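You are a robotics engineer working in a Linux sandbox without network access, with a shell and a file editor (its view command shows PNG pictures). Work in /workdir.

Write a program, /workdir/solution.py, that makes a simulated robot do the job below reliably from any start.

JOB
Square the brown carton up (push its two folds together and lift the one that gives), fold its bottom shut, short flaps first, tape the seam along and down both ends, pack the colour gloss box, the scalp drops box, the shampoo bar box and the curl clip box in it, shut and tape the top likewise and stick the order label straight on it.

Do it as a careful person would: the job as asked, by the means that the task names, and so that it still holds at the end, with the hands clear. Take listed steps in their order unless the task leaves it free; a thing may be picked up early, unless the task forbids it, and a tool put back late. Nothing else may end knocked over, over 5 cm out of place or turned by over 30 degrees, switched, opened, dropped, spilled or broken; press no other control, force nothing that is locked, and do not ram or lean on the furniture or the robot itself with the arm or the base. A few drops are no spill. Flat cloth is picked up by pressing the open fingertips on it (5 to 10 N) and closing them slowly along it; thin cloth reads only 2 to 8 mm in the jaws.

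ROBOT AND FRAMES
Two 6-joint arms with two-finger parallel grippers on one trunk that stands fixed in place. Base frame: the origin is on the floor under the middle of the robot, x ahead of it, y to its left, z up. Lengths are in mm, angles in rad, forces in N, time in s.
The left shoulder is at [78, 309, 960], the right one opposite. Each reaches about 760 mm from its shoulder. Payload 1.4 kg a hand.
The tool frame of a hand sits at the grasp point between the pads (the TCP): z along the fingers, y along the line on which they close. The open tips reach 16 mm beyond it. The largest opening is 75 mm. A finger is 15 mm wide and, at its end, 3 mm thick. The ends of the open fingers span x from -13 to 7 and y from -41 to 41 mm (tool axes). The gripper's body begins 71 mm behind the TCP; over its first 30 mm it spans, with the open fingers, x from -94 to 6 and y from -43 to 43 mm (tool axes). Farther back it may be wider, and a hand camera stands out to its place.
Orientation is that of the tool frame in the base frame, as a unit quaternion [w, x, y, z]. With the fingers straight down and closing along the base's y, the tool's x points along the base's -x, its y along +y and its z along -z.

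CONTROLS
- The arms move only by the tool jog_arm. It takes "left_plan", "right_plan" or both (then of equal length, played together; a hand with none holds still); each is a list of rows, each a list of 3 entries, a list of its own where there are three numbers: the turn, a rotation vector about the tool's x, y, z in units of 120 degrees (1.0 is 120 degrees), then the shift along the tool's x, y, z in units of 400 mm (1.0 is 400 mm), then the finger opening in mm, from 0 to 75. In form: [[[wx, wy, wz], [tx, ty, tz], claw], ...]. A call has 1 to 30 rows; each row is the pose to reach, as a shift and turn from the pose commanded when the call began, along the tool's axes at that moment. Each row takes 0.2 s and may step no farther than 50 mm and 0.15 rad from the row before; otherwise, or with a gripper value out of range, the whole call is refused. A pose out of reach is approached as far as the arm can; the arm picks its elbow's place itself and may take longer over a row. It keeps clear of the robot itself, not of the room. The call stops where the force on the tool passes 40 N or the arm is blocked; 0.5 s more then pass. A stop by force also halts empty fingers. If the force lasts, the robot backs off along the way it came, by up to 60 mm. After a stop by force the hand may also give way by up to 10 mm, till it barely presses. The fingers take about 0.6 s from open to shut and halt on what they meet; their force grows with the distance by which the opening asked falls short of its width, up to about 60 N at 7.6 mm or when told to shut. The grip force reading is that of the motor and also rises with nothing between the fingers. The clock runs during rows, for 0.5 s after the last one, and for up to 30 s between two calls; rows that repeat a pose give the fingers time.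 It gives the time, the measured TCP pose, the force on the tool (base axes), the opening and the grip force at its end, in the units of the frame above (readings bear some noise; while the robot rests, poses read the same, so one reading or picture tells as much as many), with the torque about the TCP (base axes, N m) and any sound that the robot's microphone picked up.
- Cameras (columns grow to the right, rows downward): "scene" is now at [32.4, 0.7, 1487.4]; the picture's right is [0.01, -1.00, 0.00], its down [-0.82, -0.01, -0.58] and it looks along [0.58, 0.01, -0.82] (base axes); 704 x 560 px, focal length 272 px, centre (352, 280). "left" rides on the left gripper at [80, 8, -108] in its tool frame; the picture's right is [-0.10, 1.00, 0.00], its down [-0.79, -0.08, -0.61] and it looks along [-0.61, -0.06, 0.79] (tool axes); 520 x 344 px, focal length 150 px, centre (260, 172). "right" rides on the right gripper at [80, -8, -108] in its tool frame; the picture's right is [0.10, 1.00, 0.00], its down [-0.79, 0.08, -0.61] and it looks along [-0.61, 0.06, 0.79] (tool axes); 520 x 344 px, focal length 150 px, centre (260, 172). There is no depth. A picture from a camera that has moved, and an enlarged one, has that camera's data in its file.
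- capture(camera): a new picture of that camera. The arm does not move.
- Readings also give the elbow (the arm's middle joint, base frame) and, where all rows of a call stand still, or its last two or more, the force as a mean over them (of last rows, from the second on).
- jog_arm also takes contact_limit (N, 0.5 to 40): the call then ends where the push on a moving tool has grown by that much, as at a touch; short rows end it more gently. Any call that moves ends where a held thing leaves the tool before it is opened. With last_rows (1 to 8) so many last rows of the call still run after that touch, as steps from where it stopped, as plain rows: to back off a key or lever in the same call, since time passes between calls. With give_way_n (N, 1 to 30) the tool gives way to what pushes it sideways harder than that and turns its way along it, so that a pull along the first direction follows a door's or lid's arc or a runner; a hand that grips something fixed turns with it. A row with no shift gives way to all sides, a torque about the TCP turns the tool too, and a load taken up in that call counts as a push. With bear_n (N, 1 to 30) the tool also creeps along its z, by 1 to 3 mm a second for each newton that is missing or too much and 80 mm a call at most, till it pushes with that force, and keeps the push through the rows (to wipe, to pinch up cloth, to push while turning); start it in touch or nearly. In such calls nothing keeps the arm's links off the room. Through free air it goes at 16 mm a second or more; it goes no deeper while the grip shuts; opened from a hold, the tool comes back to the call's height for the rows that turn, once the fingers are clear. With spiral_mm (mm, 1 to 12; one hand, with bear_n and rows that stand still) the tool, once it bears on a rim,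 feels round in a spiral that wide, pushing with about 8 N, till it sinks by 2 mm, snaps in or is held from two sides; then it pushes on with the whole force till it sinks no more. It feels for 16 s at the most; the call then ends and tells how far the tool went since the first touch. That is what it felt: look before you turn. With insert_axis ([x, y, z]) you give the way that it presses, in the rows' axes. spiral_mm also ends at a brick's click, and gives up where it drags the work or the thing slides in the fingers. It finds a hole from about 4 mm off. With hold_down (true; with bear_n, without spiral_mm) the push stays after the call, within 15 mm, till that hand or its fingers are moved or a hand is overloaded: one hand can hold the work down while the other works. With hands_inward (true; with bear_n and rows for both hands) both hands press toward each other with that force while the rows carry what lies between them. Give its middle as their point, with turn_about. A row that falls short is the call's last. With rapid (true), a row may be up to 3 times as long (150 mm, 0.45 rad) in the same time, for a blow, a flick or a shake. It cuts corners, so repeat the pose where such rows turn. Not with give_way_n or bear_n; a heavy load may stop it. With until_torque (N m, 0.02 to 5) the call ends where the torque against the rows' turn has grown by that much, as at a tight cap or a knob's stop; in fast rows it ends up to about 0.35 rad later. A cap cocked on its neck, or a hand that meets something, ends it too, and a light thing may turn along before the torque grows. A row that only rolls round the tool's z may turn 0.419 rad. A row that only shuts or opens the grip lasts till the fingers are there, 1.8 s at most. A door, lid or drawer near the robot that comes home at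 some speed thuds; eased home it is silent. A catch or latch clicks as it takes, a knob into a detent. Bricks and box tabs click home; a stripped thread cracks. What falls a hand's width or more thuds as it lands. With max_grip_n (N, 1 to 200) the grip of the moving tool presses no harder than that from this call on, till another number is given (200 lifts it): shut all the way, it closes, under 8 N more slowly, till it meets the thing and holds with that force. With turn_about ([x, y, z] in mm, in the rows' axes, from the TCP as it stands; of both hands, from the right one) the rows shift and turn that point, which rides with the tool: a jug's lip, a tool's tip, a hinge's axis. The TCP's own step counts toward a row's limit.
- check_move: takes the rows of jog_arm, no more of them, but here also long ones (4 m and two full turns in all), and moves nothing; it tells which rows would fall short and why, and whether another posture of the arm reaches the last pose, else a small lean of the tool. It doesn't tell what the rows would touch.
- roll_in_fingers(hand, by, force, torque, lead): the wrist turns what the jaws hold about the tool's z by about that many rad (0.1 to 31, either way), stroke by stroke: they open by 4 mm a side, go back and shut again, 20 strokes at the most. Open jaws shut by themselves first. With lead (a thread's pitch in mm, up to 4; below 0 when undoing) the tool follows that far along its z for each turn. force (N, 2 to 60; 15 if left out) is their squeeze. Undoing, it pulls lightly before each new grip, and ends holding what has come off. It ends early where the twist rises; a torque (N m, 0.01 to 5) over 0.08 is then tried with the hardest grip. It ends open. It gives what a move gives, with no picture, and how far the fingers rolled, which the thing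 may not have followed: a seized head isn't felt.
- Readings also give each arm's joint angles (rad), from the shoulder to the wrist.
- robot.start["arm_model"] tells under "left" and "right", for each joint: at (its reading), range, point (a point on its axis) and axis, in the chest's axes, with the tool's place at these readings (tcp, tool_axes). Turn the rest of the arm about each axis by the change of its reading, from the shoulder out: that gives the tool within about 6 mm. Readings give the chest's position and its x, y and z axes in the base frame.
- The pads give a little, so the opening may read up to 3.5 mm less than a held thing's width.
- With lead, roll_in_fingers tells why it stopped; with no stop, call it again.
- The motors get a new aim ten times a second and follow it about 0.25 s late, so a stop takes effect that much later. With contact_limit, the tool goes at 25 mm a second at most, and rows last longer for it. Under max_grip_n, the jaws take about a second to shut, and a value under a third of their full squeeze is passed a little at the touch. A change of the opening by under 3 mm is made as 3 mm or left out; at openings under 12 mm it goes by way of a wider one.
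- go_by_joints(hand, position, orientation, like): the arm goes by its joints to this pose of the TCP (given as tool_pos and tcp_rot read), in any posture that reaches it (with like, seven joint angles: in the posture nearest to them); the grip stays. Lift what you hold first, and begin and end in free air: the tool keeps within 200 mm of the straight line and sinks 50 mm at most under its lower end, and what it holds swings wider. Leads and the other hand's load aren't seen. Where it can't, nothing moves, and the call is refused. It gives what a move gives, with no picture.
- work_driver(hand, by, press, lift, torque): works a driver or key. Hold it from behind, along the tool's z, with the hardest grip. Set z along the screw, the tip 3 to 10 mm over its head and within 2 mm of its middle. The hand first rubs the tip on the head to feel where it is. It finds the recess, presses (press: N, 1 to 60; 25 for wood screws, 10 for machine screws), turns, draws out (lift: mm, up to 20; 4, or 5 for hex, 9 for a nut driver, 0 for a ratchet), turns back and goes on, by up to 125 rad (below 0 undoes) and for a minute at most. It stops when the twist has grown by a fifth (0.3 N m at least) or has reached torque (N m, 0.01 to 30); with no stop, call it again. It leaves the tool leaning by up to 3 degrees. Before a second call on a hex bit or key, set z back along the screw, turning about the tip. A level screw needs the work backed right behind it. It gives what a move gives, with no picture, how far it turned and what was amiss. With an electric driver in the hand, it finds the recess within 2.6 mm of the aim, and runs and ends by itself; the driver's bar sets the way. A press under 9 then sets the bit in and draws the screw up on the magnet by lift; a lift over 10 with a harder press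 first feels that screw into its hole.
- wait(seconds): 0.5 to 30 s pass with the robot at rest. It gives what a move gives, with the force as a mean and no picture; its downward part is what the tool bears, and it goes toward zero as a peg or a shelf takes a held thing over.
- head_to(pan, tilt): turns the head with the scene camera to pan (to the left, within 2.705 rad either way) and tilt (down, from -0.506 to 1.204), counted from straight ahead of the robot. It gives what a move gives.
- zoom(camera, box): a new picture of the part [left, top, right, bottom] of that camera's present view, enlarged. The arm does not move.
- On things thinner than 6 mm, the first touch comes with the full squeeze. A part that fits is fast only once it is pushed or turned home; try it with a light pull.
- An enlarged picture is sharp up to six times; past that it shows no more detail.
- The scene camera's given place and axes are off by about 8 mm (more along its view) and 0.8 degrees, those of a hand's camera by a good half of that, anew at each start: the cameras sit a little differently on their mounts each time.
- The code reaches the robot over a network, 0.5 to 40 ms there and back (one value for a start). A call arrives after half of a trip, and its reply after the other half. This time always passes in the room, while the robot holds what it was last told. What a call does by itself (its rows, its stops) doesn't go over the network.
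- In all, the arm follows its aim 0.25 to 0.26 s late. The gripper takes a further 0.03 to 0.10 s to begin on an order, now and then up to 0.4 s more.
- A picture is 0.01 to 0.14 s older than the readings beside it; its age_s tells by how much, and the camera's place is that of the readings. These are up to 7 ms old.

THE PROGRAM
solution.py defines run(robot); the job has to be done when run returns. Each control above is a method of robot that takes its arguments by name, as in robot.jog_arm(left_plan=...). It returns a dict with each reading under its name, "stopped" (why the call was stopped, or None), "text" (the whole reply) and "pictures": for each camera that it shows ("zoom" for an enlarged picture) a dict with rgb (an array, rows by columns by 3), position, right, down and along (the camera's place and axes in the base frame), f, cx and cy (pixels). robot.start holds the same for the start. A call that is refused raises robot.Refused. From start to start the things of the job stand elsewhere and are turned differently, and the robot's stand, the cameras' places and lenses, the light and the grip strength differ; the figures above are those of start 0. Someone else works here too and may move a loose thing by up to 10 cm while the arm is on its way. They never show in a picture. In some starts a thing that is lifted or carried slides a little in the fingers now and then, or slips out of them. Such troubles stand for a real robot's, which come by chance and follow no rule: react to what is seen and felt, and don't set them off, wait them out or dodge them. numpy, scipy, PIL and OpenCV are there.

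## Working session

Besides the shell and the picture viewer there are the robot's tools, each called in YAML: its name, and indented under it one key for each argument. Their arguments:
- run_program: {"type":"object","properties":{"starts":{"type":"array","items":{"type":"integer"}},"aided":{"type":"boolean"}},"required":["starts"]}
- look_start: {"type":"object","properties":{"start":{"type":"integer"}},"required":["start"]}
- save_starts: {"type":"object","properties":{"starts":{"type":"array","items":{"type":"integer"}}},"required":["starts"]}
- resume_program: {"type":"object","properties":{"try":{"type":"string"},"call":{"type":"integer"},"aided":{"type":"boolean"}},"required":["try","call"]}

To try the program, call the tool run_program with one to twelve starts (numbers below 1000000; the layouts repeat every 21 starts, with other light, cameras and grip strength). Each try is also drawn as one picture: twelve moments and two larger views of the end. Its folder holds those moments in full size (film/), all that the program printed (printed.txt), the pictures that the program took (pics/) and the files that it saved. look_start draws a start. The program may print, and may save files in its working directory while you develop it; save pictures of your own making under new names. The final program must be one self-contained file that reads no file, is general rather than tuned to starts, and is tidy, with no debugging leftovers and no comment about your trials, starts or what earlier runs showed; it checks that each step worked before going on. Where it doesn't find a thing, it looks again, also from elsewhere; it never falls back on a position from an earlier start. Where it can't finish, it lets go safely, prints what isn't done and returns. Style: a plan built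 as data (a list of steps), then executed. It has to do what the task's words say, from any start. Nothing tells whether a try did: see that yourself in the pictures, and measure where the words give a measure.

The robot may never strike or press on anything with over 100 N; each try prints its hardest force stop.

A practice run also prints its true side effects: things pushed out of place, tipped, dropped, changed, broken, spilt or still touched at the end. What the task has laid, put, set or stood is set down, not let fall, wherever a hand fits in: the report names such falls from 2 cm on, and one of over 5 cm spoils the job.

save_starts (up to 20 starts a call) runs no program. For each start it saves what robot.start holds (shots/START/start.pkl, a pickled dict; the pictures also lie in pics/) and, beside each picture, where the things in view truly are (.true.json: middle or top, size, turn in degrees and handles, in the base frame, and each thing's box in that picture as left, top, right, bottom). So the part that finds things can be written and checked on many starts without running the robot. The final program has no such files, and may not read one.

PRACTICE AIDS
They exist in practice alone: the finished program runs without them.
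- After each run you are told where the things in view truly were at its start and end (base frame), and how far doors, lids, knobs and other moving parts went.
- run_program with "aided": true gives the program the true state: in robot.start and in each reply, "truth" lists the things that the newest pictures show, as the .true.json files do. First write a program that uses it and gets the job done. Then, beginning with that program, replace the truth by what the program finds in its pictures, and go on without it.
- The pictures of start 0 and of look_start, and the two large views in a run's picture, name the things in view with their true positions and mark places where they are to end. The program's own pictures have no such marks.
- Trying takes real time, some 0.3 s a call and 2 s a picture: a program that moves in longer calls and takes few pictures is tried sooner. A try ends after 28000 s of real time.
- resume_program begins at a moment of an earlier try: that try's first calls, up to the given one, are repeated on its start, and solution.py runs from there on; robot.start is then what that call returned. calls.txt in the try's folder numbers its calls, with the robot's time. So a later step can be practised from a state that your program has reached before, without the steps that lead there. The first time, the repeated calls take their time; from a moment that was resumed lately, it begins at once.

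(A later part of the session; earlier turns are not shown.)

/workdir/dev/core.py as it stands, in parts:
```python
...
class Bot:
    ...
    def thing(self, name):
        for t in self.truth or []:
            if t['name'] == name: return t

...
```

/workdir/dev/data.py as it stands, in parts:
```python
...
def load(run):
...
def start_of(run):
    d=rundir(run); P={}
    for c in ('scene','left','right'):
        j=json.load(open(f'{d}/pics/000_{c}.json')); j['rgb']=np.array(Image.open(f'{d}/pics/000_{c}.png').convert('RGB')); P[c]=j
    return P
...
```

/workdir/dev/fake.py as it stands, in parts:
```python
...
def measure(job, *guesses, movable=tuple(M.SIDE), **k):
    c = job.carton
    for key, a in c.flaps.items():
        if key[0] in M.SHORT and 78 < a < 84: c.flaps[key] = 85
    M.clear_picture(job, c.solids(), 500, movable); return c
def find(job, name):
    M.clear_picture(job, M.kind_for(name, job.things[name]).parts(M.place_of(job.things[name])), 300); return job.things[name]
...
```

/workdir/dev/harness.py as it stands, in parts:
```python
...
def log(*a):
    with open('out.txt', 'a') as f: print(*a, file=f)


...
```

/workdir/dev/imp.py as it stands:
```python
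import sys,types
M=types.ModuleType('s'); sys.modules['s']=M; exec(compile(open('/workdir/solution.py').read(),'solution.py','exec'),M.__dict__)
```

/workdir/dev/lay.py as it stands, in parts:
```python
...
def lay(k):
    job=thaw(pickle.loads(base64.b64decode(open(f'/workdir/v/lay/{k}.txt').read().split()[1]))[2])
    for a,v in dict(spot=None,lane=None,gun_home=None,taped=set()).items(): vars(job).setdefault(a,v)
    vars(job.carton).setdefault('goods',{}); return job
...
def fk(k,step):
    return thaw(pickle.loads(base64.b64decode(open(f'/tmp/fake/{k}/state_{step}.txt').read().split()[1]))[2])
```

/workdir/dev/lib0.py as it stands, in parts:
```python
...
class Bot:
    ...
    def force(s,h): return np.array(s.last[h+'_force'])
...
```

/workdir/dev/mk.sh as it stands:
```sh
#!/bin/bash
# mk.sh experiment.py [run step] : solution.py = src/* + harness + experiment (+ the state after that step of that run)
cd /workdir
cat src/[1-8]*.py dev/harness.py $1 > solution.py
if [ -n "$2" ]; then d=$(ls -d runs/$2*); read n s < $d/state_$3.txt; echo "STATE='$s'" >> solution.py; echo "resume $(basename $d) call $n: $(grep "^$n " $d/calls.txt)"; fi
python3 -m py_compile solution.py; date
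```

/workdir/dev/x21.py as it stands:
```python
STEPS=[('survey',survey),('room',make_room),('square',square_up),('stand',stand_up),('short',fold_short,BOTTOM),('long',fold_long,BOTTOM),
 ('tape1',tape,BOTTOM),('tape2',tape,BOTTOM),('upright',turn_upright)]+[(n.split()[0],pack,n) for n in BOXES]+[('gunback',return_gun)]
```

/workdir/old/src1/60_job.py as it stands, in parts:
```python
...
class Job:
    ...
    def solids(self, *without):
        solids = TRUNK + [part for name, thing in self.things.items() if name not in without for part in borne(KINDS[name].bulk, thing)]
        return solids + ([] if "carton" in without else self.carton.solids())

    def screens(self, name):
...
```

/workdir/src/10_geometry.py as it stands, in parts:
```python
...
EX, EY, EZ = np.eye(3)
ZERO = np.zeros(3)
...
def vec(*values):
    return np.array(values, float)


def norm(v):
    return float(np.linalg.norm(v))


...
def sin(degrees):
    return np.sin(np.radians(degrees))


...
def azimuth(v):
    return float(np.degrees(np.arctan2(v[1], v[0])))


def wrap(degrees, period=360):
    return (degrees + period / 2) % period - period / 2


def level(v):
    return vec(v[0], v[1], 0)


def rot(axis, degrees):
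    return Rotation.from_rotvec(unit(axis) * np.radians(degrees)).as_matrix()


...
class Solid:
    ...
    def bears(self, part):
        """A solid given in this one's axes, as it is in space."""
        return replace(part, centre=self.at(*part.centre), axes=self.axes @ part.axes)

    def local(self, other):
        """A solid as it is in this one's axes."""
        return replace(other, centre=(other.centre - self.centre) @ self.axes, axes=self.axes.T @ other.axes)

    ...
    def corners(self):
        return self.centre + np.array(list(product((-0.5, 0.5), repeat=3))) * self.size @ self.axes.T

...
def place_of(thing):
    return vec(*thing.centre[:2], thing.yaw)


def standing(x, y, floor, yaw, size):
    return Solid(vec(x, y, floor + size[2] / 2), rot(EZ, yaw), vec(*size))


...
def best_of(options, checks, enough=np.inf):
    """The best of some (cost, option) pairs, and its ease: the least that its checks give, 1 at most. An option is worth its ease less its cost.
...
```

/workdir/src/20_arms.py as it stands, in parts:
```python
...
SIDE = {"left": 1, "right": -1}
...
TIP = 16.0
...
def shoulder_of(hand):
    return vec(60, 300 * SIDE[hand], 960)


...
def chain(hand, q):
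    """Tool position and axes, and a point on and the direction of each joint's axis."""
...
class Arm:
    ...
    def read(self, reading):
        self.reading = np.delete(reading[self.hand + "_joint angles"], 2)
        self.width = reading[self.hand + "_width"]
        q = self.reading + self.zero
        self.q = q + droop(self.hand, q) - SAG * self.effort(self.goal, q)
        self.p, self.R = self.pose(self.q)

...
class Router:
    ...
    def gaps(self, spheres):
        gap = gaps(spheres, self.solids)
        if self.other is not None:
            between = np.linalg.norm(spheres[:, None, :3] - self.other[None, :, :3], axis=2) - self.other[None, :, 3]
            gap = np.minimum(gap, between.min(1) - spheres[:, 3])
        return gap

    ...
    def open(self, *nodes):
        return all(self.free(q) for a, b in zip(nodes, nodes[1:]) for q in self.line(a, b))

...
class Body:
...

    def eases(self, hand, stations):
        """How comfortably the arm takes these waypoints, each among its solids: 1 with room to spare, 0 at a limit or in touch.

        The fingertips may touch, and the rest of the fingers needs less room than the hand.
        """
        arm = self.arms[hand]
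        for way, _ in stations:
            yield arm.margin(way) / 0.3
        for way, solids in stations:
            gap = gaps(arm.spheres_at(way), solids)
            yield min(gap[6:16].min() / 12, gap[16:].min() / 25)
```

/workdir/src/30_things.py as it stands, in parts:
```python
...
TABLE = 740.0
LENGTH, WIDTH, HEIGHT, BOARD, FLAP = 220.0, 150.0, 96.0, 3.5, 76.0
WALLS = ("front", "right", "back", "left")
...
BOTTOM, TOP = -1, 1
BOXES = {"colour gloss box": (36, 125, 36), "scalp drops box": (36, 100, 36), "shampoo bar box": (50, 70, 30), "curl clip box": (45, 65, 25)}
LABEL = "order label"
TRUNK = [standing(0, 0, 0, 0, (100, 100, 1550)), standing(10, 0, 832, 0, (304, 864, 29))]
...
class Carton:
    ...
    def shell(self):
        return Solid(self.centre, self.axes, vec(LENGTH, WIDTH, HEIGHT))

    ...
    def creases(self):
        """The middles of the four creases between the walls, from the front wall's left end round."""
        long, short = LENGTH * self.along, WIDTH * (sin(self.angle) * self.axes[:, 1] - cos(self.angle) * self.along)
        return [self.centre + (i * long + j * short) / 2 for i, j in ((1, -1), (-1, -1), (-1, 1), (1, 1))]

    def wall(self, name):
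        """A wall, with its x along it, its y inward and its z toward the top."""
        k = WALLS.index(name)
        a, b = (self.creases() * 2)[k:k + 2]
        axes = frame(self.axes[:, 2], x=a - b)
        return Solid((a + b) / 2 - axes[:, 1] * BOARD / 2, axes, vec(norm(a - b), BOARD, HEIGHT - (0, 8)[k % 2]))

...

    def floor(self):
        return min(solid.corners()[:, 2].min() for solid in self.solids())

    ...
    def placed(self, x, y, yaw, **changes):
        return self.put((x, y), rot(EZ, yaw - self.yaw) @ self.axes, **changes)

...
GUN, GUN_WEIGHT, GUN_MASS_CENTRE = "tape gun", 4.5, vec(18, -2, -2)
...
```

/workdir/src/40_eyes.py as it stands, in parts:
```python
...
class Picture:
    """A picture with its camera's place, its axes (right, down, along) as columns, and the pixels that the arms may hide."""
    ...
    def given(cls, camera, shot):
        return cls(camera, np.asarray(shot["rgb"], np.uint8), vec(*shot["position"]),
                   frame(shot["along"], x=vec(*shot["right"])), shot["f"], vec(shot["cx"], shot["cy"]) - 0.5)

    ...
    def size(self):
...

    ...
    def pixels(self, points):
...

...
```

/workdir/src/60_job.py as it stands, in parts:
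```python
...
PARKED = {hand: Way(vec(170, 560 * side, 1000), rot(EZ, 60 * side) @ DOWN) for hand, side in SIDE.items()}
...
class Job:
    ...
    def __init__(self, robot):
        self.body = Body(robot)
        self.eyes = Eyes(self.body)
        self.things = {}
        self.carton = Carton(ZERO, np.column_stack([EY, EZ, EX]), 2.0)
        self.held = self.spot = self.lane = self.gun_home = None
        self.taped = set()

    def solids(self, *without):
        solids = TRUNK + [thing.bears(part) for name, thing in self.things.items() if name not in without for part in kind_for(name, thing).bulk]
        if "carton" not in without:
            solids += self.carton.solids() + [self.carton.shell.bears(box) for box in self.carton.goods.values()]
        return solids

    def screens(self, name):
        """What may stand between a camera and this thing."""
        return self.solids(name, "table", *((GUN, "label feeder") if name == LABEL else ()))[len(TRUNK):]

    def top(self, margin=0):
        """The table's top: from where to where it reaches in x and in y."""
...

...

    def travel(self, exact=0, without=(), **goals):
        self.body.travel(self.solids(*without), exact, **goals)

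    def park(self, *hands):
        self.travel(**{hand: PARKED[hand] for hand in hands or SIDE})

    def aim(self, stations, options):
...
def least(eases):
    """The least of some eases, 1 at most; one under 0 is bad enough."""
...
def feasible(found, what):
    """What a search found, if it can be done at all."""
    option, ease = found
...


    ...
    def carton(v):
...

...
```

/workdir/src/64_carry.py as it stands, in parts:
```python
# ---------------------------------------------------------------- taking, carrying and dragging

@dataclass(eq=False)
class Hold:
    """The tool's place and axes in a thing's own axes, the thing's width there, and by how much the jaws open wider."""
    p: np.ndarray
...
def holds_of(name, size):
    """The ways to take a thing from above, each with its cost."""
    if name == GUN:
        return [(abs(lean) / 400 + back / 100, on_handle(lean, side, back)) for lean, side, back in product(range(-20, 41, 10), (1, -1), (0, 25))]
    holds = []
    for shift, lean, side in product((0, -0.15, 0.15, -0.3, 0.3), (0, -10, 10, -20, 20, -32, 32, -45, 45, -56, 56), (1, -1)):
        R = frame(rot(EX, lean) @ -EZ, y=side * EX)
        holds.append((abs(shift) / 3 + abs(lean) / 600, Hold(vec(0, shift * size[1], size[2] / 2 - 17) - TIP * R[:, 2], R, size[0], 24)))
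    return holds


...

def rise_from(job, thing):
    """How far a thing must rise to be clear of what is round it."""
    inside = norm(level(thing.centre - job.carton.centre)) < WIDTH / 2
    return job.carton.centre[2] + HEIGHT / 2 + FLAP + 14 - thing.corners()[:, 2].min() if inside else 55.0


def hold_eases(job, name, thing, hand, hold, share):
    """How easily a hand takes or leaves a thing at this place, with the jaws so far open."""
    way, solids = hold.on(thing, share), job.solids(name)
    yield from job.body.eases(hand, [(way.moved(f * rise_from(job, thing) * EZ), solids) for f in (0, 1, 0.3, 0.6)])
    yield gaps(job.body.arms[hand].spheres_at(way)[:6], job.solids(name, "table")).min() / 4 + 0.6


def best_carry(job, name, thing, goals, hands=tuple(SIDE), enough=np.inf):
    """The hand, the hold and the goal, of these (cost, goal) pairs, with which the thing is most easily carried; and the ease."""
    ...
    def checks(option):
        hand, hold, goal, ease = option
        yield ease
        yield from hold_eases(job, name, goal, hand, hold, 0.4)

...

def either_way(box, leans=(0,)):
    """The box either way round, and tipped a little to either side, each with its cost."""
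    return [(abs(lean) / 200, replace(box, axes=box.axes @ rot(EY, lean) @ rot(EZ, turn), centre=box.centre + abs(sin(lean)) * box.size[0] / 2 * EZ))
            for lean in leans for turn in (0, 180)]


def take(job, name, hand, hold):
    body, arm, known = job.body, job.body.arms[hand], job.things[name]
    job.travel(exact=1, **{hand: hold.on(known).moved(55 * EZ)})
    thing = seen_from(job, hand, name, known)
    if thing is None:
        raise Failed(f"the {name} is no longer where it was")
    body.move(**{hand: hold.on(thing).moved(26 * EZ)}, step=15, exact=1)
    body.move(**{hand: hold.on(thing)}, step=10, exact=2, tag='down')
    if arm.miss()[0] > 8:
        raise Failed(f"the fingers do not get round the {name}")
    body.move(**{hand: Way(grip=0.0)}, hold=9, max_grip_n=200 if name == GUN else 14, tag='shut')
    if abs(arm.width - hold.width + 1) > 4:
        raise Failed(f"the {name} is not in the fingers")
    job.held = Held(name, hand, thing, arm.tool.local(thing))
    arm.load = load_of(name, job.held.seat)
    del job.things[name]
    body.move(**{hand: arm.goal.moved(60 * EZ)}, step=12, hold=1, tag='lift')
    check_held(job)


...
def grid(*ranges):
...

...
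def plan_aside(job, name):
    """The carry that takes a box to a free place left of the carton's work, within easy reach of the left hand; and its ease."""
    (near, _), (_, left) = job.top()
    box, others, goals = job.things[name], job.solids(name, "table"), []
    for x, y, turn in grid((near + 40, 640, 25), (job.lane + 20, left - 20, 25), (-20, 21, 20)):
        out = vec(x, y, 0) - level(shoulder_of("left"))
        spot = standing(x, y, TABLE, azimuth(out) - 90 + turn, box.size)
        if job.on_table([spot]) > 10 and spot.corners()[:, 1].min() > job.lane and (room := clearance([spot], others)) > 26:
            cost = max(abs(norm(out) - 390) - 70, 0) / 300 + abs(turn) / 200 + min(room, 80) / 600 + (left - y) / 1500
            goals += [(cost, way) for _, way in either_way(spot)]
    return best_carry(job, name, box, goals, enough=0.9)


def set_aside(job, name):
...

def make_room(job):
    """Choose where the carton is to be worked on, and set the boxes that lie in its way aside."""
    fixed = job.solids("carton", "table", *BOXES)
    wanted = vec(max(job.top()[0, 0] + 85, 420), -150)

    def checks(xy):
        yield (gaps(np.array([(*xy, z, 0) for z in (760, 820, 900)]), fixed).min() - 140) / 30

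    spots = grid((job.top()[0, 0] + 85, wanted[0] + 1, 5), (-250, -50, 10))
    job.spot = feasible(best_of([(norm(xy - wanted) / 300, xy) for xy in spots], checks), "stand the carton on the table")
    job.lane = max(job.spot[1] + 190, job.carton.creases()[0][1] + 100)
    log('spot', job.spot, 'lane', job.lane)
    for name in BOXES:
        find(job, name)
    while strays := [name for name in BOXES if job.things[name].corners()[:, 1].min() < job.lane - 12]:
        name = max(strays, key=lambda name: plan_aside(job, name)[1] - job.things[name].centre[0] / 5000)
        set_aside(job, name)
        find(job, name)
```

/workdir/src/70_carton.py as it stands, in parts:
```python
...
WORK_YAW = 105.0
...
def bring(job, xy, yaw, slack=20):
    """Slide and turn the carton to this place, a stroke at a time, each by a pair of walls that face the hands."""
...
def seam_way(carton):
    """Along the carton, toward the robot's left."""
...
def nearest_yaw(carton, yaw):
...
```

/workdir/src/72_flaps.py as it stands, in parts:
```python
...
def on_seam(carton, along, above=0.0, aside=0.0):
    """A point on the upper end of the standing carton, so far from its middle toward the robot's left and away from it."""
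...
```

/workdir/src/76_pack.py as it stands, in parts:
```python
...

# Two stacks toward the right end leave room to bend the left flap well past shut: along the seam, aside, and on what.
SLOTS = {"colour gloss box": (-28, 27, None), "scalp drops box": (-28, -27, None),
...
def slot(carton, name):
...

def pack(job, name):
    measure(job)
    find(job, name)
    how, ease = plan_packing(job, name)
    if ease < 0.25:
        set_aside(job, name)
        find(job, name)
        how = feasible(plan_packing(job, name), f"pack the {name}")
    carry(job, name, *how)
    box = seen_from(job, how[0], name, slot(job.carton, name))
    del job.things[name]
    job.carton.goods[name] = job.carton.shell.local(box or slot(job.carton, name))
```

```bash
cd /workdir && cat > /tmp/m2.py <<'EOF'
exec(open('/workdir/dev/lay.py').read().split("if __name__")[0])
job=fk(12,'upright'); body=job.body
for a in body.arms.values(): a.zero=np.zeros(6); a.shift=ZERO
c0=job.carton; job.things={'table':job.things['table']}
print(place_of(c0),c0.centre)
def ease(name,hand):
    goals=either_way(slot(job.carton,name),(0,-5,5,-10,10))
    o,e=best_of([(c+m,(h,g,m)) for c,h in holds_of(name,BOXES[name]) for m,g in goals[::2]],lambda o:hold_eases(job,name,o[1],hand,o[0],0.4))
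    return f"{e:5.2f}({o[0].p[1]:.0f},{np.degrees(np.arcsin(o[0].R[1,2])):.0f},{o[0].R[0,1]:.0f},{o[2]*200:.0f})".ljust(21)
for hand in SIDE:
  for yaw in (60,90,120):
    print(hand,yaw)
    for x in (380,430,480):
        row=[]
        for y in ((-100,-30,40,110) if hand=='left' else (-250,-180,-110,-40)):
            job.carton=c0.placed(x,y,yaw); row.append(ease('colour gloss box',hand))
        print('  ',x,*row)
EOF
OMP_NUM_THREADS=1 timeout 550 python3 /tmp/m2.py
```

```text
Traceback (most recent call last):
  File "/tmp/m2.py", line 2, in <module>
    job=fk(12,'upright'); body=job.body
        ^^
NameError: name 'fk' is not defined
```

```bash
cd /workdir && python3 - <<'EOF'
s=open('dev/lay.py').read()
i=s.index("def fk("); j=s.index("if __name__")
s=s[:j]+s[i:]+s[j:i]
open('dev/lay.py','w').write(s)
EOF
OMP_NUM_THREADS=1 timeout 550 python3 /tmp/m2.py
```

```text
[ 440.2 -137.6  -80. ] [ 440.2 -137.6  789.8]
left 60
   380  0.43(-13,-20,-1,10)   0.43(-13,-20,-1,10)   0.43(-13,-20,-1,10)   0.43(-13,-20,-1,10) 
   430 -0.30(-24,-56,1,10)    0.43(-13,-20,-1,10)   0.43(-13,-20,-1,10)   0.43(-13,-20,-1,10) 
   480 -1.55(-24,-56,-1,10)  -0.82(-29,-32,-1,10)   0.11(-13,-20,-1,10)   0.43(-13,-20,-1,10) 
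left 90
   380  0.48(-29,-32,1,10)    0.48(-29,-32,1,10)    0.48(-29,-32,1,10)    0.48(-29,-32,1,10)  
   430  0.49(-26,-45,1,10)    0.48(-29,-32,1,10)    0.48(-29,-32,1,10)    0.43(-13,-20,-1,10) 
   480  0.15(-24,-56,1,5)     0.49(-26,-45,1,10)    0.48(-29,-32,1,10)    0.43(-13,-20,-1,10) 
left 120
   380  0.48(-29,-32,1,10)    0.48(-29,-32,1,10)    0.48(-29,-32,1,10)    0.48(-29,-32,1,10)  
   430  0.49(-26,-45,1,10)    0.48(-29,-32,1,10)    0.48(-29,-32,1,10)    0.48(-29,-32,1,10)  
   480  0.07(-26,-45,1,10)    0.49(-26,-45,1,10)    0.48(-29,-32,1,10)    0.48(-29,-32,1,10)  
right 60
   380  0.41(-13,-20,-1,10)   0.16(3,-10,-1,5)      0.17(3,-10,-1,10)    -0.00(19,0,-1,5)     
   430  0.28(-13,-20,-1,10)   0.17(3,-10,-1,10)     0.08(38,0,-1,10)     -0.07(35,10,-1,5)    
   480  0.17(3,-10,-1,10)     0.01(19,0,-1,10)     -0.07(35,10,-1,5)     -0.23(-5,20,-1,0)    
right 90
   380  0.48(-29,-32,1,10)    0.41(-13,-20,-1,10)   0.41(-13,-20,-1,10)   0.17(3,-10,-1,10)   
   430  0.48(-29,-32,1,10)    0.41(-13,-20,-1,10)   0.17(3,-10,-1,10)     0.01(19,0,-1,10)    
   480  0.48(-29,-32,1,10)    0.38(-13,-20,-1,10)   0.08(3,-10,1,10)      0.12(35,10,1,5)     
right 120
   380  0.48(-29,-32,1,10)    0.48(-29,-32,1,10)    0.48(-29,-32,1,10)    0.48(-29,-32,1,10)  
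   430  0.48(-29,-32,1,10)    0.48(-29,-32,1,10)    0.48(-29,-32,1,10)    0.48(-29,-32,1,10)  
   480  0.48(-29,-32,1,10)    0.48(-29,-32,1,10)    0.48(-29,-32,1,10)   -0.36(3,-10,-1,10)   
```

```bash
cd /workdir && cat > /tmp/m3.py <<'EOF'
exec(open('/workdir/dev/lay.py').read().split("if __name__")[0])
job=fk(12,'upright'); body=job.body
for a in body.arms.values(): a.zero=np.zeros(6); a.shift=ZERO
c0=job.carton; job.things={'table':job.things['table']}
for x in (370,410,460):
  job.carton=c0.placed(x,300-np.sqrt(505**2-(x-60)**2),105)
  for name in BOXES:
    ok={}
    for c,h in holds_of(name,BOXES[name]):
        for m,g in either_way(slot(job.carton,name),(0,-5,5,-10,10)):
            if abs(wrap(g.yaw-15))>90: continue
            e=least(hold_eases(job,name,g,'left',h,0.4))
            k=(int(round(np.degrees(np.arcsin(h.R[1,2])))),int(round(h.R[0,1])))
            if e>0.2 and e-c-m>ok.get(k,(-9,))[0]: ok[k]=(e-c-m,round(e,2),round(c*3-abs(k[0])/200,2),m*200)
    print(x,name[:6],{k:v[1:] for k,v in sorted(ok.items(),key=lambda kv:-kv[1][0])[:4]}.__repr__().replace('np.float64','').replace(' ',''))
    job.carton.goods[name]=job.carton.shell.local(slot(job.carton,name))
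  job.carton.goods.clear()
job.carton=c0.placed(500,-400,90)
name='colour gloss box'
for k in ((-10,-1),(-20,-1),(-32,-1),(-20,1),(-32,1),(-45,1)):
    h=[h for c,h in holds_of(name,BOXES[name]) if (int(round(np.degrees(np.arcsin(h.R[1,2])))),int(round(h.R[0,1])))==k][0]
    print(k,[[round(float(least(hold_eases(job,name,standing(60+d,300,TABLE,-90+180+t,BOXES[name]),'left',h,1))),1) for d in (250,300,350,400,450,500,550,600)] for t in (0,30)])
EOF
OMP_NUM_THREADS=1 timeout 550 python3 /tmp/m3.py
```

```text
370 colour {(-32,1):((0.48),0.3,10.0),(-45,1):((0.49),0.3,10.0)}
370 scalp  {(-32,1):((0.5),0.3,10.0)}
370 shampo {(-32,1):((0.21),0.3,10.0)}
370 curl c {}
410 colour {(-32,1):((0.48),0.3,10.0),(-45,1):((0.49),0.3,10.0)}
410 scalp  {(-32,1):((0.5),0.3,10.0)}
410 shampo {(-32,1):((0.21),0.3,10.0)}
410 curl c {}
460 colour {(-32,1):((0.48),0.3,10.0),(-45,1):((0.49),0.3,10.0)}
460 scalp  {(-32,1):((0.34),0.3,5.0)}
460 shampo {(-32,1):((0.21),0.3,10.0)}
460 curl c {}
(-10, -1) [[-3.6, -3.6, -3.6, -3.6, -3.6, -3.6, -3.6, -3.6], [-1.2, -1.4, -1.5, -1.5, -1.6, -1.6, -1.6, -1.7]]
(-20, -1) [[-3.6, -3.6, -3.6, -3.6, -3.6, -3.6, -3.6, -3.6], [-0.9, -1.2, -1.3, -1.4, -1.5, -1.5, -1.6, -1.6]]
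(-32, -1) [[-3.6, -3.6, -3.6, -3.6, -3.6, -3.6, -3.6, -3.6], [-0.6, -1.0, -1.2, -1.4, -1.5, -1.6, -1.6, -1.7]]
(-20, 1) [[0.4, 1.0, 1.0, 1.0, 1.0, 1.0, 1.0, -0.9], [0.9, 1.0, 1.0, 1.0, 1.0, 1.0, 1.0, -1.1]]
(-32, 1) [[-0.1, 1.0, 1.0, 1.0, 1.0, 1.0, 1.0, 1.0], [0.3, 1.0, 1.0, 1.0, 1.0, 1.0, 1.0, 1.0]]
(-45, 1) [[-0.1, 0.6, 1.0, 1.0, 1.0, 1.0, 1.0, 1.0], [-0.0, 1.0, 1.0, 1.0, 1.0, 1.0, 1.0, 1.0]]
```

```bash
cd /workdir && cat > /tmp/m4.py <<'EOF'
exec(open('/workdir/dev/data.py').read())
P=start_of('062_start14'); 
import pickle
st=pickle.load(open('/workdir/shots/14/start.pkl','rb'))
pic=Picture.given('left',P['left']); q=np.delete(st['left_joint angles'],2); p,R=chain('left',q)[:2]
k=3; im=cv2.resize(pic.rgb,None,fx=k,fy=k,interpolation=cv2.INTER_CUBIC)
for z in (16,0,-15,-34,-56,-71):
    for y,col in ((37.5,(0,255,0)),(43,(255,255,0)),(50,(255,0,0)),(60,(255,0,255))):
        for s in (1,-1):
            u=(pic.pixels(p+R@vec(5,s*y,z))+.5)*k; cv2.circle(im,tuple(u.astype(int).tolist()),3,col,-1)
Image.fromarray(im[450:,250:1350]).save('/workdir/v/a.png')
EOF
python3 /tmp/m4.py; ls runs | tail -30 | tr '\n' ' '
```

```text
053_start12 054_start12 055_start12 056_start12 057_start12 058_start12 059_start0 059_start2 059_start20 060_start0 060_start2 060_start20 061_start1 061_start10 061_start11 061_start12 061_start13 061_start3 061_start4 061_start5 061_start6 061_start7 061_start8 061_start9 062_start14 062_start15 062_start16 062_start17 062_start18 062_start19 
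```

View /workdir/v/a.png

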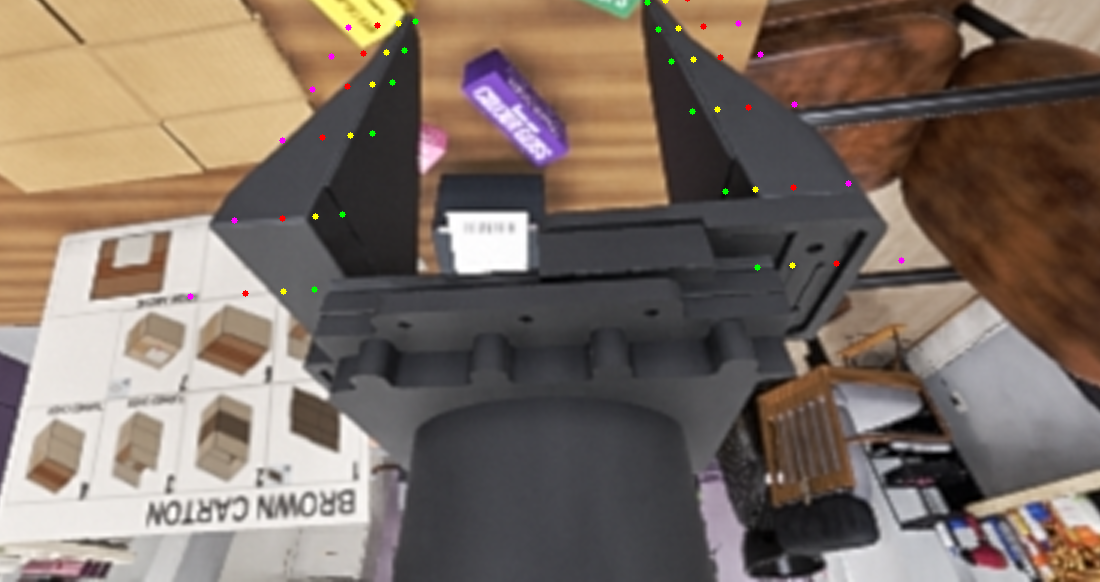

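```bash
cd /workdir && cat > /tmp/m5.py <<'EOF'
exec(open('/workdir/dev/lay.py').read().split("if __name__")[0])
job=fk(12,'upright'); body=job.body
for a in body.arms.values(): a.zero=np.zeros(6); a.shift=ZERO
c0=job.carton; job.things={'table':job.things['table']}
x=410; D=float(sys.argv[1])
job.carton=c0.placed(x,300-np.sqrt(D**2-(x-60)**2),105)
print(c0.flaps)
def sl(name,along,aside,z):
    x,y,_=on_seam(job.carton,along,0,aside); return standing(x,y,TABLE+7.75+z,azimuth(seam_way(job.carton))-90,BOXES[name])
for name,z,asides in (('colour gloss box',0,(-24,0,24)),('shampoo bar box',36,(0,)),('curl clip box',36,(0,)),('curl clip box',0,(0,-20))):
  for aside in asides:
    row=[]
    for along in (-70,-45,-20,5,30,55):
        o,e=best_of([(c/4+m,(h,g,m,c)) for c,h in holds_of(name,BOXES[name]) for m,g in either_way(sl(name,along,aside,z),(0,-5,5))[::2]],lambda o:hold_eases(job,name,o[1],'left',o[0],0.4))
        h=o[0]; row.append(f"{e:5.2f}({(h.p+TIP*h.R[:,2])[1]:.0f},{np.degrees(np.arcsin(h.R[1,2])):.0f},{h.R[0,1]:.0f},{o[2]*200:.0f})".ljust(20))
    print(name[:6],z,str(aside).rjust(3),*row)
EOF
OMP_NUM_THREADS=1 timeout 550 python3 /tmp/m5.py 505 & OMP_NUM_THREADS=1 timeout 550 python3 /tmp/m5.py 450 > /tmp/o2; wait; cat /tmp/o2
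```

```text
{('front', -1): 90, ('front', 1): 0.0, ('right', -1): 90, ('right', 1): 0.0, ('back', -1): 90, ('back', 1): 0.0, ('left', -1): 90, ('left', 1): 0.0}
colour 0 -24  0.41(0,-45,1,5)      0.46(-19,-32,1,5)    0.46(-38,-32,1,5)   -0.27(38,-32,1,0)    -0.17(0,-20,1,0)     -0.23(0,-10,1,0)    
colour 0   0  0.72(-19,-45,1,0)    0.97(-38,-45,1,0)    0.57(-38,-32,1,0)   -0.24(38,-32,1,0)    -0.18(-19,-32,1,0)   -0.20(0,-10,1,0)    
colour 0  24  0.41(0,-45,1,5)      0.46(-19,-32,1,5)    0.46(-38,-32,1,5)   -0.20(38,-32,1,0)    -0.15(38,-20,1,0)    -0.16(0,-10,1,0)    
shampo 36   0  1.00(-10,-45,1,0)    0.68(-21,-32,1,5)   -0.09(-21,-32,1,0)   -0.26(-10,-45,1,0)   -0.05(21,-10,1,5)    -0.03(0,-10,1,5)    
curl c 36   0  1.00(-10,-45,1,0)    0.65(-20,-32,1,5)    0.09(-10,-20,1,5)   -0.29(10,-32,1,0)    -0.13(10,-32,1,0)    -0.08(10,-20,1,0)   
curl c 0   0  0.77(-10,-45,1,0)    0.53(-20,-32,1,0)    0.09(-10,-20,1,5)   -0.29(10,-32,1,0)    -0.20(0,-20,1,0)     -0.08(10,-20,1,0)   
curl c 0 -20  0.57(10,-32,1,5)     0.54(-20,-32,1,5)    0.05(-10,-20,1,0)   -0.32(10,-32,1,0)    -0.17(0,-20,1,0)     -0.11(10,-20,1,0)   
{('front', -1): 90, ('front', 1): 0.0, ('right', -1): 90, ('right', 1): 0.0, ('back', -1): 90, ('back', 1): 0.0, ('left', -1): 90, ('left', 1): 0.0}
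colour 0 -24  0.41(0,-45,1,5)      0.46(-19,-32,1,5)    0.46(-38,-32,1,5)    0.18(-38,-20,1,5)   -0.14(-38,-10,1,0)   -0.10(19,0,1,0)     
colour 0   0  0.72(-19,-45,1,0)    0.97(-38,-45,1,0)    0.57(-38,-32,1,0)    0.21(-38,-20,1,0)   -0.10(-38,-10,1,0)   -0.08(19,0,1,0)     
colour 0  24  0.41(0,-45,1,5)      0.46(-19,-32,1,5)    0.48(-19,-20,1,5)    0.23(-38,-20,1,5)   -0.08(-38,-10,1,5)   -0.11(19,0,1,0)     
shampo 36   0  1.00(-10,-45,1,0)    0.68(-21,-32,1,5)    0.54(-21,-20,1,5)    0.24(-21,-10,1,0)    0.08(21,0,1,5)       0.17(21,0,1,5)     
curl c 36   0  1.00(-10,-45,1,0)    0.65(-20,-32,1,5)    0.49(-20,-20,1,0)    0.18(-20,-10,1,0)    0.01(-20,0,1,5)      0.08(20,0,1,5)     
curl c 0   0  0.77(-10,-45,1,0)    0.53(-20,-32,1,0)    0.47(-20,-20,1,0)    0.18(-20,-10,1,0)   -0.02(-20,0,1,5)     -0.08(10,-20,1,0)   
curl c 0 -20  0.57(10,-32,1,5)     0.54(-20,-32,1,5)    0.47(-20,-20,1,5)    0.16(-20,-10,1,5)   -0.15(-20,0,1,0)     -0.11(10,-20,1,0)   
```

```bash
cd /workdir && python3 - <<'EOF'
s=open('src/64_carry.py').read()
s=s.replace("size[2] / 2 - 17)","size[2] / 2 - 15)")
a=s.index("def either_way"); b=s.index("def take(")
s=s[:a]+'''def either_way(box, cost=0.0):
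    return [(cost, replace(box, axes=box.axes @ rot(EZ, turn))) for turn in (0, 180)]


'''+s[b:]
s=s.replace("goals += [(cost, way) for _, way in either_way(spot)]","goals += either_way(spot, cost)")
s=s.replace("yield from hold_eases(job, name, goal, hand, hold, 0.4)","yield from hold_eases(job, name, goal, hand, hold, 0.25)")
open('src/64_carry.py','w').write(s)
s=open('src/60_job.py').read()
s=s.replace('''        if "carton" not in without:
            solids += self.carton.solids() + [self.carton.shell.bears(box) for box in self.carton.goods.values()]
        return solids
''','''        return solids + ([] if "carton" in without else self.carton.solids())
''')
s=s.replace('''        return self.solids(name, "table", *((GUN, "label feeder") if name == LABEL else ()))[len(TRUNK):]
''','''        goods = [self.carton.shell.bears(box) for box in self.carton.goods.values()]
        return self.solids(name, "table", *((GUN, "label feeder") if name == LABEL else ()))[len(TRUNK):] + goods
''')
open('src/60_job.py','w').write(s)
s=open('src/76_pack.py').read()
a=s.index("# Two stacks"); b=s.index("def pack(")
s=s[:a]+'''# Two stacks at the right end leave room to bend the left flap well past shut.
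# Each box's place along the seam and aside, the height of what it lies on, and how it is tipped to keep the fingers off the wall.
SLOTS = dict(zip(BOXES, ((-42, 26, 0, 5), (-50, -26, 0, 5), (-60, 27, 36, 8), (-60, -30, 36, 8))))


def slot(carton, name, tipped=False):
    along, aside, under, tip = SLOTS[name]
    x, y, _ = on_seam(carton, along, 0, aside)
    box = standing(x, y, TABLE + 2 * BOARD + 0.75 + under, azimuth(seam_way(carton)) - 90, BOXES[name])
    return replace(box, axes=box.axes @ rot(EY, -np.sign(aside) * tip), centre=box.centre + sin(tip) * 18 * EZ) if tipped else box


def plan_packing(job, name):
    return best_carry(job, name, job.things[name], either_way(slot(job.carton, name, True)))


'''+s[b:]
open('src/76_pack.py','w').write(s)
EOF
dev/mk.sh dev/x21.py; cat > /tmp/m5.py <<'EOF'
exec(open('/workdir/dev/lay.py').read().split("if __name__")[0])
job=fk(12,'upright'); body=job.body
for a in body.arms.values(): a.zero=np.zeros(6); a.shift=ZERO
c0=job.carton; job.things={'table':job.things['table']}
x=float(sys.argv[1])
for D in (490,520,550,580):
 for yaw in (90,105,120):
  job.carton=c0.placed(x,300-np.sqrt(D**2-(x-60)**2),yaw); row=[]
  for name in BOXES:
        o,e=best_of([(c/4+m,(h,g,m,c)) for c,h in holds_of(name,BOXES[name]) for m,g in either_way(slot(job.carton,name,True))[:1]],lambda o:hold_eases(job,name,o[1],'left',o[0],0.25))
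        h=o[0]; row.append(f"{e:5.2f}({(h.p+TIP*h.R[:,2])[1]:.0f},{np.degrees(np.arcsin(h.R[1,2])):.0f},{h.R[0,1]:.0f})".ljust(18))
  print(x,D,yaw,round(job.carton.centre[1]),*row)
EOF
OMP_NUM_THREADS=1 timeout 550 python3 /tmp/m5.py 380 & OMP_NUM_THREADS=1 timeout 550 python3 /tmp/m5.py 450 > /tmp/o2; wait; cat /tmp/o2
```

```text
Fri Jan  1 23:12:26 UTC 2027
380.0 490 90 -71  0.38(-19,-32,1)    0.38(-15,-32,1)    0.29(0,-32,1)      0.21(0,-32,1)    
380.0 490 105 -71  0.38(-19,-32,1)    0.38(-15,-32,1)    0.29(0,-32,1)      0.21(0,-32,1)    
380.0 490 120 -71  0.38(-19,-32,1)    0.38(-15,-32,1)    0.29(0,-32,1)      0.21(0,-32,1)    
380.0 520 90 -110  0.34(-38,-45,1)    0.34(-15,-45,1)    0.27(10,-32,1)     0.21(10,-32,1)   
380.0 520 105 -110  0.34(-38,-45,1)    0.34(-15,-45,1)    0.29(0,-32,1)      0.21(0,-32,1)    
380.0 520 120 -110  0.34(-38,-45,1)    0.34(-15,-45,1)    0.29(0,-32,1)      0.21(0,-32,1)    
380.0 550 90 -147  0.30(-19,-45,1)    0.34(-15,-45,1)    0.18(0,-45,1)      0.11(0,-45,1)    
380.0 550 105 -147  0.34(-38,-45,1)    0.34(-15,-45,1)    0.18(0,-45,1)      0.11(0,-45,1)    
380.0 550 120 -147  0.34(-38,-45,1)    0.34(-15,-45,1)    0.18(0,-45,1)      0.11(0,-45,1)    
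380.0 580 90 -184 -0.00(-38,-56,1)    0.05(-30,-56,1)    0.07(0,-56,1)     -0.00(0,-56,1)    
380.0 580 105 -184 -0.24(-19,-56,1)   -0.19(0,-45,1)      0.18(0,-45,1)      0.11(0,-45,1)    
380.0 580 120 -184  0.30(-19,-45,1)    0.14(-15,-45,1)    0.18(0,-45,1)      0.11(0,-45,1)    
450.0 490 90 3  0.38(-19,-32,1)    0.38(-15,-32,1)    0.29(0,-32,1)      0.21(0,-32,1)    
450.0 490 105 3  0.38(-19,-32,1)    0.38(-15,-32,1)    0.29(0,-32,1)      0.21(0,-32,1)    
450.0 490 120 3  0.38(-19,-32,1)    0.38(-15,-32,1)    0.29(0,-32,1)      0.21(0,-32,1)    
450.0 520 90 -44  0.34(-38,-45,1)    0.34(-15,-45,1)    0.27(10,-32,1)     0.11(0,-45,1)    
450.0 520 105 -44  0.34(-38,-45,1)    0.34(-15,-45,1)    0.27(10,-32,1)     0.21(10,-32,1)   
450.0 520 120 -44  0.34(-38,-45,1)    0.34(-15,-45,1)    0.29(0,-32,1)      0.21(0,-32,1)    
450.0 550 90 -88  0.30(-19,-45,1)    0.34(-15,-45,1)    0.18(0,-45,1)      0.11(0,-45,1)    
450.0 550 105 -88  0.34(-38,-45,1)    0.34(-15,-45,1)    0.18(0,-45,1)      0.11(0,-45,1)    
450.0 550 120 -88  0.34(-38,-45,1)    0.34(-15,-45,1)    0.18(0,-45,1)      0.11(0,-45,1)    
450.0 580 90 -129  0.26(-38,-56,1)    0.19(-30,-56,1)    0.07(0,-56,1)     -0.00(0,-56,1)    
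450.0 580 105 -129 -0.14(-38,-56,1)   -0.10(-30,-56,1)    0.07(0,-56,1)      0.11(0,-45,1)    
450.0 580 120 -129  0.10(-19,-45,1)    0.11(-15,-45,1)    0.18(0,-45,1)      0.11(0,-45,1)    
```

```bash
cd /workdir && python3 - <<'EOF'
s=open('src/20_arms.py').read()
s=s.replace("def eases(self, hand, stations):","def eases(self, hand, stations, snug=False):")
s=s.replace("The fingertips may touch, and the rest of the fingers needs less room than the hand.","The fingertips may touch, and the rest of the fingers needs less room than the hand; in a snug place, hardly any.")
s=s.replace("yield min(gap[6:16].min() / 12, gap[16:].min() / 25)","yield min(gap[6:16].min() / 12 + 0.8 * snug, gap[16:].min() / 25)")
open('src/20_arms.py','w').write(s)
s=open('src/64_carry.py').read()
s=s.replace('''def rise_from(job, thing):
    """How far a thing must rise to be clear of what is round it."""
    inside = norm(level(thing.centre - job.carton.centre)) < WIDTH / 2
    return job.carton.centre[2] + HEIGHT / 2 + FLAP + 14 - thing.corners()[:, 2].min() if inside else 55.0
''','''def rise_from(job, thing):
    """How far a thing must rise to be clear of what is round it."""
    return job.carton.centre[2] + HEIGHT / 2 + FLAP + 14 - thing.corners()[:, 2].min() if job.carton.holds(thing) else 55.0
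''')
s=s.replace("for f in (0, 1, 0.3, 0.6)])","for f in (0, 1, 0.3, 0.6)], job.carton.holds(thing))")
a=s.index("def make_room"); 
s=s[:a]+'''def make_room(job):
    """Choose where the carton is to be worked on and where to be packed, and set the boxes that lie in its way aside."""
    fixed, near = job.solids("carton", "table", *BOXES), job.top()[0, 0]
    wanted = vec(max(near + 85, 420), -150)

    def checks(xy):
        yield (gaps(np.array([(*xy, z, 0) for z in (760, 820, 900)]), fixed).min() - 140) / 30

    spots = grid((near + 85, wanted[0] + 1, 5), (-250, -50, 10))
    job.work_spot = feasible(best_of([(norm(xy - wanted) / 300, xy) for xy in spots], checks), "stand the carton on the table")
    ahead = max(near + 65, 380) - shoulder_of("left")[0]
    job.packing_spot = shoulder_of("left")[:2] + vec(ahead, -np.sqrt(PACKING_REACH**2 - ahead**2))
    job.lane = max(job.work_spot[1] + 190, job.packing_spot[1] + 165, job.carton.creases()[0][1] + 100)
    log('spots', job.work_spot, job.packing_spot, 'lane', job.lane)
    for name in BOXES:
        find(job, name)
    while strays := [name for name in BOXES if job.things[name].corners()[:, 1].min() < job.lane - 12]:
        name = max(strays, key=lambda name: plan_aside(job, name)[1] - job.things[name].centre[0] / 5000)
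        set_aside(job, name)
        find(job, name)


'''
s=s.replace("# ---------------------------------------------------------------- taking, carrying and dragging\n","# ---------------------------------------------------------------- taking, carrying and dragging\n\nPACKING_REACH = 515.0\n\n")
s=s.replace("max(abs(norm(out) - 390) - 70, 0) / 300","max(abs(norm(out) - 420) - 70, 0) / 300")
open('src/64_carry.py','w').write(s)
s=open('src/30_things.py').read()
s=s.replace('''    def floor(self):''','''    def holds(self, thing):
        return self.axes[2, 2] > 0.9 and bool((np.abs(self.shell.local(thing).centre[:2]) < self.shell.size[:2] / 2).all())

    def floor(self):''')
open('src/30_things.py','w').write(s)
s=open('src/76_pack.py').read()
s=s.replace('''    measure(job)
    find(job, name)
''','''    measure(job, flaps=[(wall, TOP) for wall in WALLS])
    bring(job, job.packing_spot, nearest_yaw(job.carton, WORK_YAW))
    find(job, name)
''')
open('src/76_pack.py','w').write(s)
EOF
sed -i 's/job\.spot/job.work_spot/g; s/self.held = self.spot = self.lane = self.gun_home = None/self.held = self.work_spot = self.packing_spot = self.lane = self.gun_home = None/' src/*.py; sed -i 's/dict(spot=None/dict(work_spot=None,packing_spot=None/' dev/lay.py dev/fake.py
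dev/mk.sh dev/x21.py; cat > dev/all.sh <<'EOF'
#!/bin/bash
# all.sh last from K... : dry runs, two at a time
export OMP_NUM_THREADS=1; last=$1; from=$2; shift 2; [ $from = - ] && from=
printf '%s\n' "$@" | xargs -P2 -I{} sh -c "echo {} \$(python3 /workdir/dev/fake.py {} $last $from 2>&1 | tail -1) \$(grep -c '^carry' /tmp/fake/{}/out.txt) carries \$(grep -c '!!\|no route' /tmp/fake/{}/out.txt) warn \$(grep '^==' /tmp/fake/{}/out.txt | tail -1) \$(grep 'Failed:\|Error' /tmp/fake/{}/out.txt | tail -1)"
EOF
chmod +x dev/all.sh; timeout 570 dev/all.sh - - 12 0 13 8 4 19 1 5 6 10
```

```text
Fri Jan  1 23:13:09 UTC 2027
12 7 carries 1 warn == gunback done #373 t=792.6 cpu=0.3
0 9 carries 0 warn == gunback done #407 t=851.4 cpu=0.2
8 9 carries 0 warn == gunback done #392 t=826.5 cpu=0.3
13 9 carries 1 warn == gunback done #411 t=856.2 cpu=0.2
4 8 carries 1 warn == gunback done #386 t=819.9 cpu=0.3
19 failed in scalp 6 carries 3 warn == colour done #408 t=662.3 cpu=2.4 solution.Failed: no free way for the arm
1 failed in stand 1 carries 2 warn == square done #43 t=91.2 cpu=8.3 solution.Failed: no free way for the arm
5 9 carries 0 warn == gunback done #387 t=811.2 cpu=0.2
6 9 carries 0 warn == gunback done #393 t=823.0 cpu=0.2
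10 9 carries 1 warn == gunback done #397 t=818.6 cpu=0.2
```

```bash
cd /workdir && for k in 1 19 12 13 4 10; do echo "-- $k"; grep -B1 'no route\|!!' /tmp/fake/$k/out.txt | cut -c1-200; done; grep -A8 Traceback /tmp/fake/19/out.txt | head -5; grep 'lay\|^hold\|spots\|draw' /tmp/fake/*/out.txt | cut -c11-150
```

```text
-- 1
hold right (-50, -30, -1) [ 418.3 -150.    95. ] 0.69
  no route right [(36, 45), (21, -46)] 10 1 [-0.16, 0.09, 2.4, 0.17, 0.87, 0.41] [1.41, 0.39, 2.46, -0.79, 2.65, -1.0]
  no route right [(36, 45), (21, -46)] 10 1 [-0.16, 0.09, 2.4, 0.17, 0.87, 0.41] [1.41, 0.39, 2.46, -0.79, 2.65, -1.0]
-- 19
hold left (-50, 40, 1) [ 419.3 -150.   105. ] 1.0
  no route left [(16, 13), (1, 14)] 2 7 [1.29, 0.86, 1.59, 0.05, 1.9, -0.55] [1.13, 0.51, 2.46, -1.2, 1.7, -1.37]
--
  lift #415 t=675.2 l tip=[449.1 254.8 821. ] e=[-0.1  0.  -0. ] re=[0. 0. 0.] w=36.0
  no route left [(32, 50), (26, -59)] 10 1 [0.11, 0.28, 2.2, 0.1, 1.57, -0.01] [0.92, 0.96, 0.54, 1.14, 1.3, -0.29]
  no route left [(32, 50), (26, -59)] 10 1 [0.11, 0.28, 2.2, 0.1, 1.57, -0.01] [0.92, 0.96, 0.54, 1.14, 1.3, -0.29]
-- 12
hold left (-50, 40, 1) [ 420. -110.  105.] 1.0
  no route left [(16, -1), (1, 14)] 1 7 [1.22, 0.67, 1.99, -0.17, 1.87, -0.59] [0.98, 0.41, 2.74, -1.38, 1.58, -1.4]
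-- 13
hold left (-50, 40, 1) [ 420. -150.  105.] 1.0
  no route left [(37, 15), (1, 14)] 2 7 [1.25, 0.73, 1.84, -0.07, 1.89, -0.57] [1.06, 0.42, 2.63, -1.28, 1.65, -1.38]
-- 4
hold left (-50, 40, 1) [ 418.7 -150.   105. ] 1.0
  no route left [(16, 12), (1, 14)] 2 7 [1.25, 0.7, 1.89, -0.1, 1.88, -0.57] [1.04, 0.41, 2.67, -1.31, 1.64, -1.39]
-- 10
hold left (-50, 40, 1) [ 406.4 -160.   105. ] 1.0
  no route left [(37, 19), (1, 14)] 2 7 [1.27, 0.94, 1.42, 0.14, 1.9, -0.55] [1.12, 0.55, 2.34, -1.12, 1.71, -1.37]
0/out.txt:spots [ 480.1 -150. ] [460.1 -24.2] lane 140.76499303981035
0/out.txt:draw near curl clip box [646.  -85.4 752.5] [-48.2  98.9   0. ]
0/out.txt:lay [ 490.6 -277.1   95.1] -> [ 520.6 -227.1   75. ] 1.0
0/out.txt:hold left (-50, 50, 1) [ 480.1 -150.   105. ] 0.79
1/out.txt:spots [ 418.3 -150. ] [ 380.  -103.5] lane 126.82165586183066
1/out.txt:lay [ 404.7 -142.5  113.7] -> [ 414.7 -112.5   75. ] 0.81
1/out.txt:hold right (-50, -30, -1) [ 418.3 -150.    95. ] 0.69
10/out.txt:spots [ 406.4 -160. ] [ 380.  -103.5] lane 61.484201052796436
10/out.txt:lay [ 441.9 -366.3   80.1] -> [ 431.9 -316.3   75. ] 1.0
10/out.txt:hold left (-50, 40, 1) [ 406.4 -160.   105. ] 1.0
12/out.txt:spots [ 420. -150.] [ 380.  -103.5] lane 65.65723362144982
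12/out.txt:lay [ 437.7 -219.3   89.6] -> [ 407.7 -219.3   75. ] 0.6
12/out.txt:hold left (-50, 40, 1) [ 420. -110.  105.] 1.0
13/out.txt:spots [ 420. -150.] [ 380.  -103.5] lane 61.484201052796436
13/out.txt:draw near shampoo bar box [504.7 -25.1 755. ] [-21.9  44.9   0. ]
13/out.txt:lay [ 405.3 -308.9   97.6] -> [ 425.3 -258.9   75. ] 1.0
13/out.txt:hold left (-50, 40, 1) [ 420. -150.  105.] 1.0
19/out.txt:spots [ 419.3 -150. ] [ 380.  -103.5] lane 61.484201052796436
19/out.txt:hold left (-50, 40, 1) [ 419.3 -150.   105. ] 1.0
4/out.txt:spots [ 418.7 -150. ] [ 380.  -103.5] lane 61.484201052796436
4/out.txt:lay [ 400.5 -243.4   94.9] -> [ 420.5 -243.4   75. ] 0.99
4/out.txt:hold left (-50, 40, 1) [ 418.7 -150.   105. ] 1.0
5/out.txt:spots [ 424.7 -150. ] [404.7 -82.7] lane 82.34967003899749
5/out.txt:lay [ 530.  -271.5   90. ] -> [ 480.  -271.5   75. ] 1.0
5/out.txt:hold left (-50, 40, 1) [ 424.7 -150.   105. ] 1.0
6/out.txt:spots [ 425.8 -150. ] [405.8 -81.7] lane 83.34434386822062
6/out.txt:lay [ 478.  -316.9   85.4] -> [ 468.  -266.9   75. ] 1.0
6/out.txt:hold left (-50, 40, 1) [ 425.8 -150.   105. ] 1.0
8/out.txt:spots [ 436.4 -150. ] [416.4 -71.8] lane 139.483367732664
8/out.txt:draw near curl clip box [604.8  71.  752.5] [-67.8  42.4   0. ]
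8/out.txt:hold left (-50, 40, 1) [ 436.4 -150.   105. ] 0.89
8/out.txt:draw near shampoo bar box [624.2 169.7 755. ] [-48.1 -13.8   0. ]
```

```bash
cd /workdir && python3 - <<'EOF'
s=open('src/60_job.py').read()
s=s.replace('''    def travel(self, exact=0, without=(), **goals):
        self.body.travel(self.solids(*without), exact, **goals)

    def park(self, *hands):
        self.travel(**{hand: PARKED[hand] for hand in hands or SIDE})
''','''    def idle(self, hand):
        return not self.body.arms[hand].goal.force.any() and not (self.held and self.held.hand == hand)

    def travel(self, exact=0, without=(), **goals):
        """Through free air; a hand that has nothing to do gets out of the way."""
        away = {h: PARKED[h] for h, arm in self.body.arms.items() if self.idle(h) and norm(arm.goal.p - PARKED[h].p) > 1}
        self.body.travel(self.solids(*without), exact, **{**away, **goals})

    def park(self, *hands):
        self.body.travel(self.solids(), **{hand: PARKED[hand] for hand in hands or SIDE})
''')
open('src/60_job.py','w').write(s)
EOF
dev/mk.sh dev/x21.py; timeout 570 dev/all.sh - - 19 1
```

```text
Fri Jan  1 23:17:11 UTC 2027
19 9 carries 1 warn == gunback done #493 t=822.0 cpu=0.4
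1 8 carries 3 warn == gunback done #384 t=807.7 cpu=0.4
```

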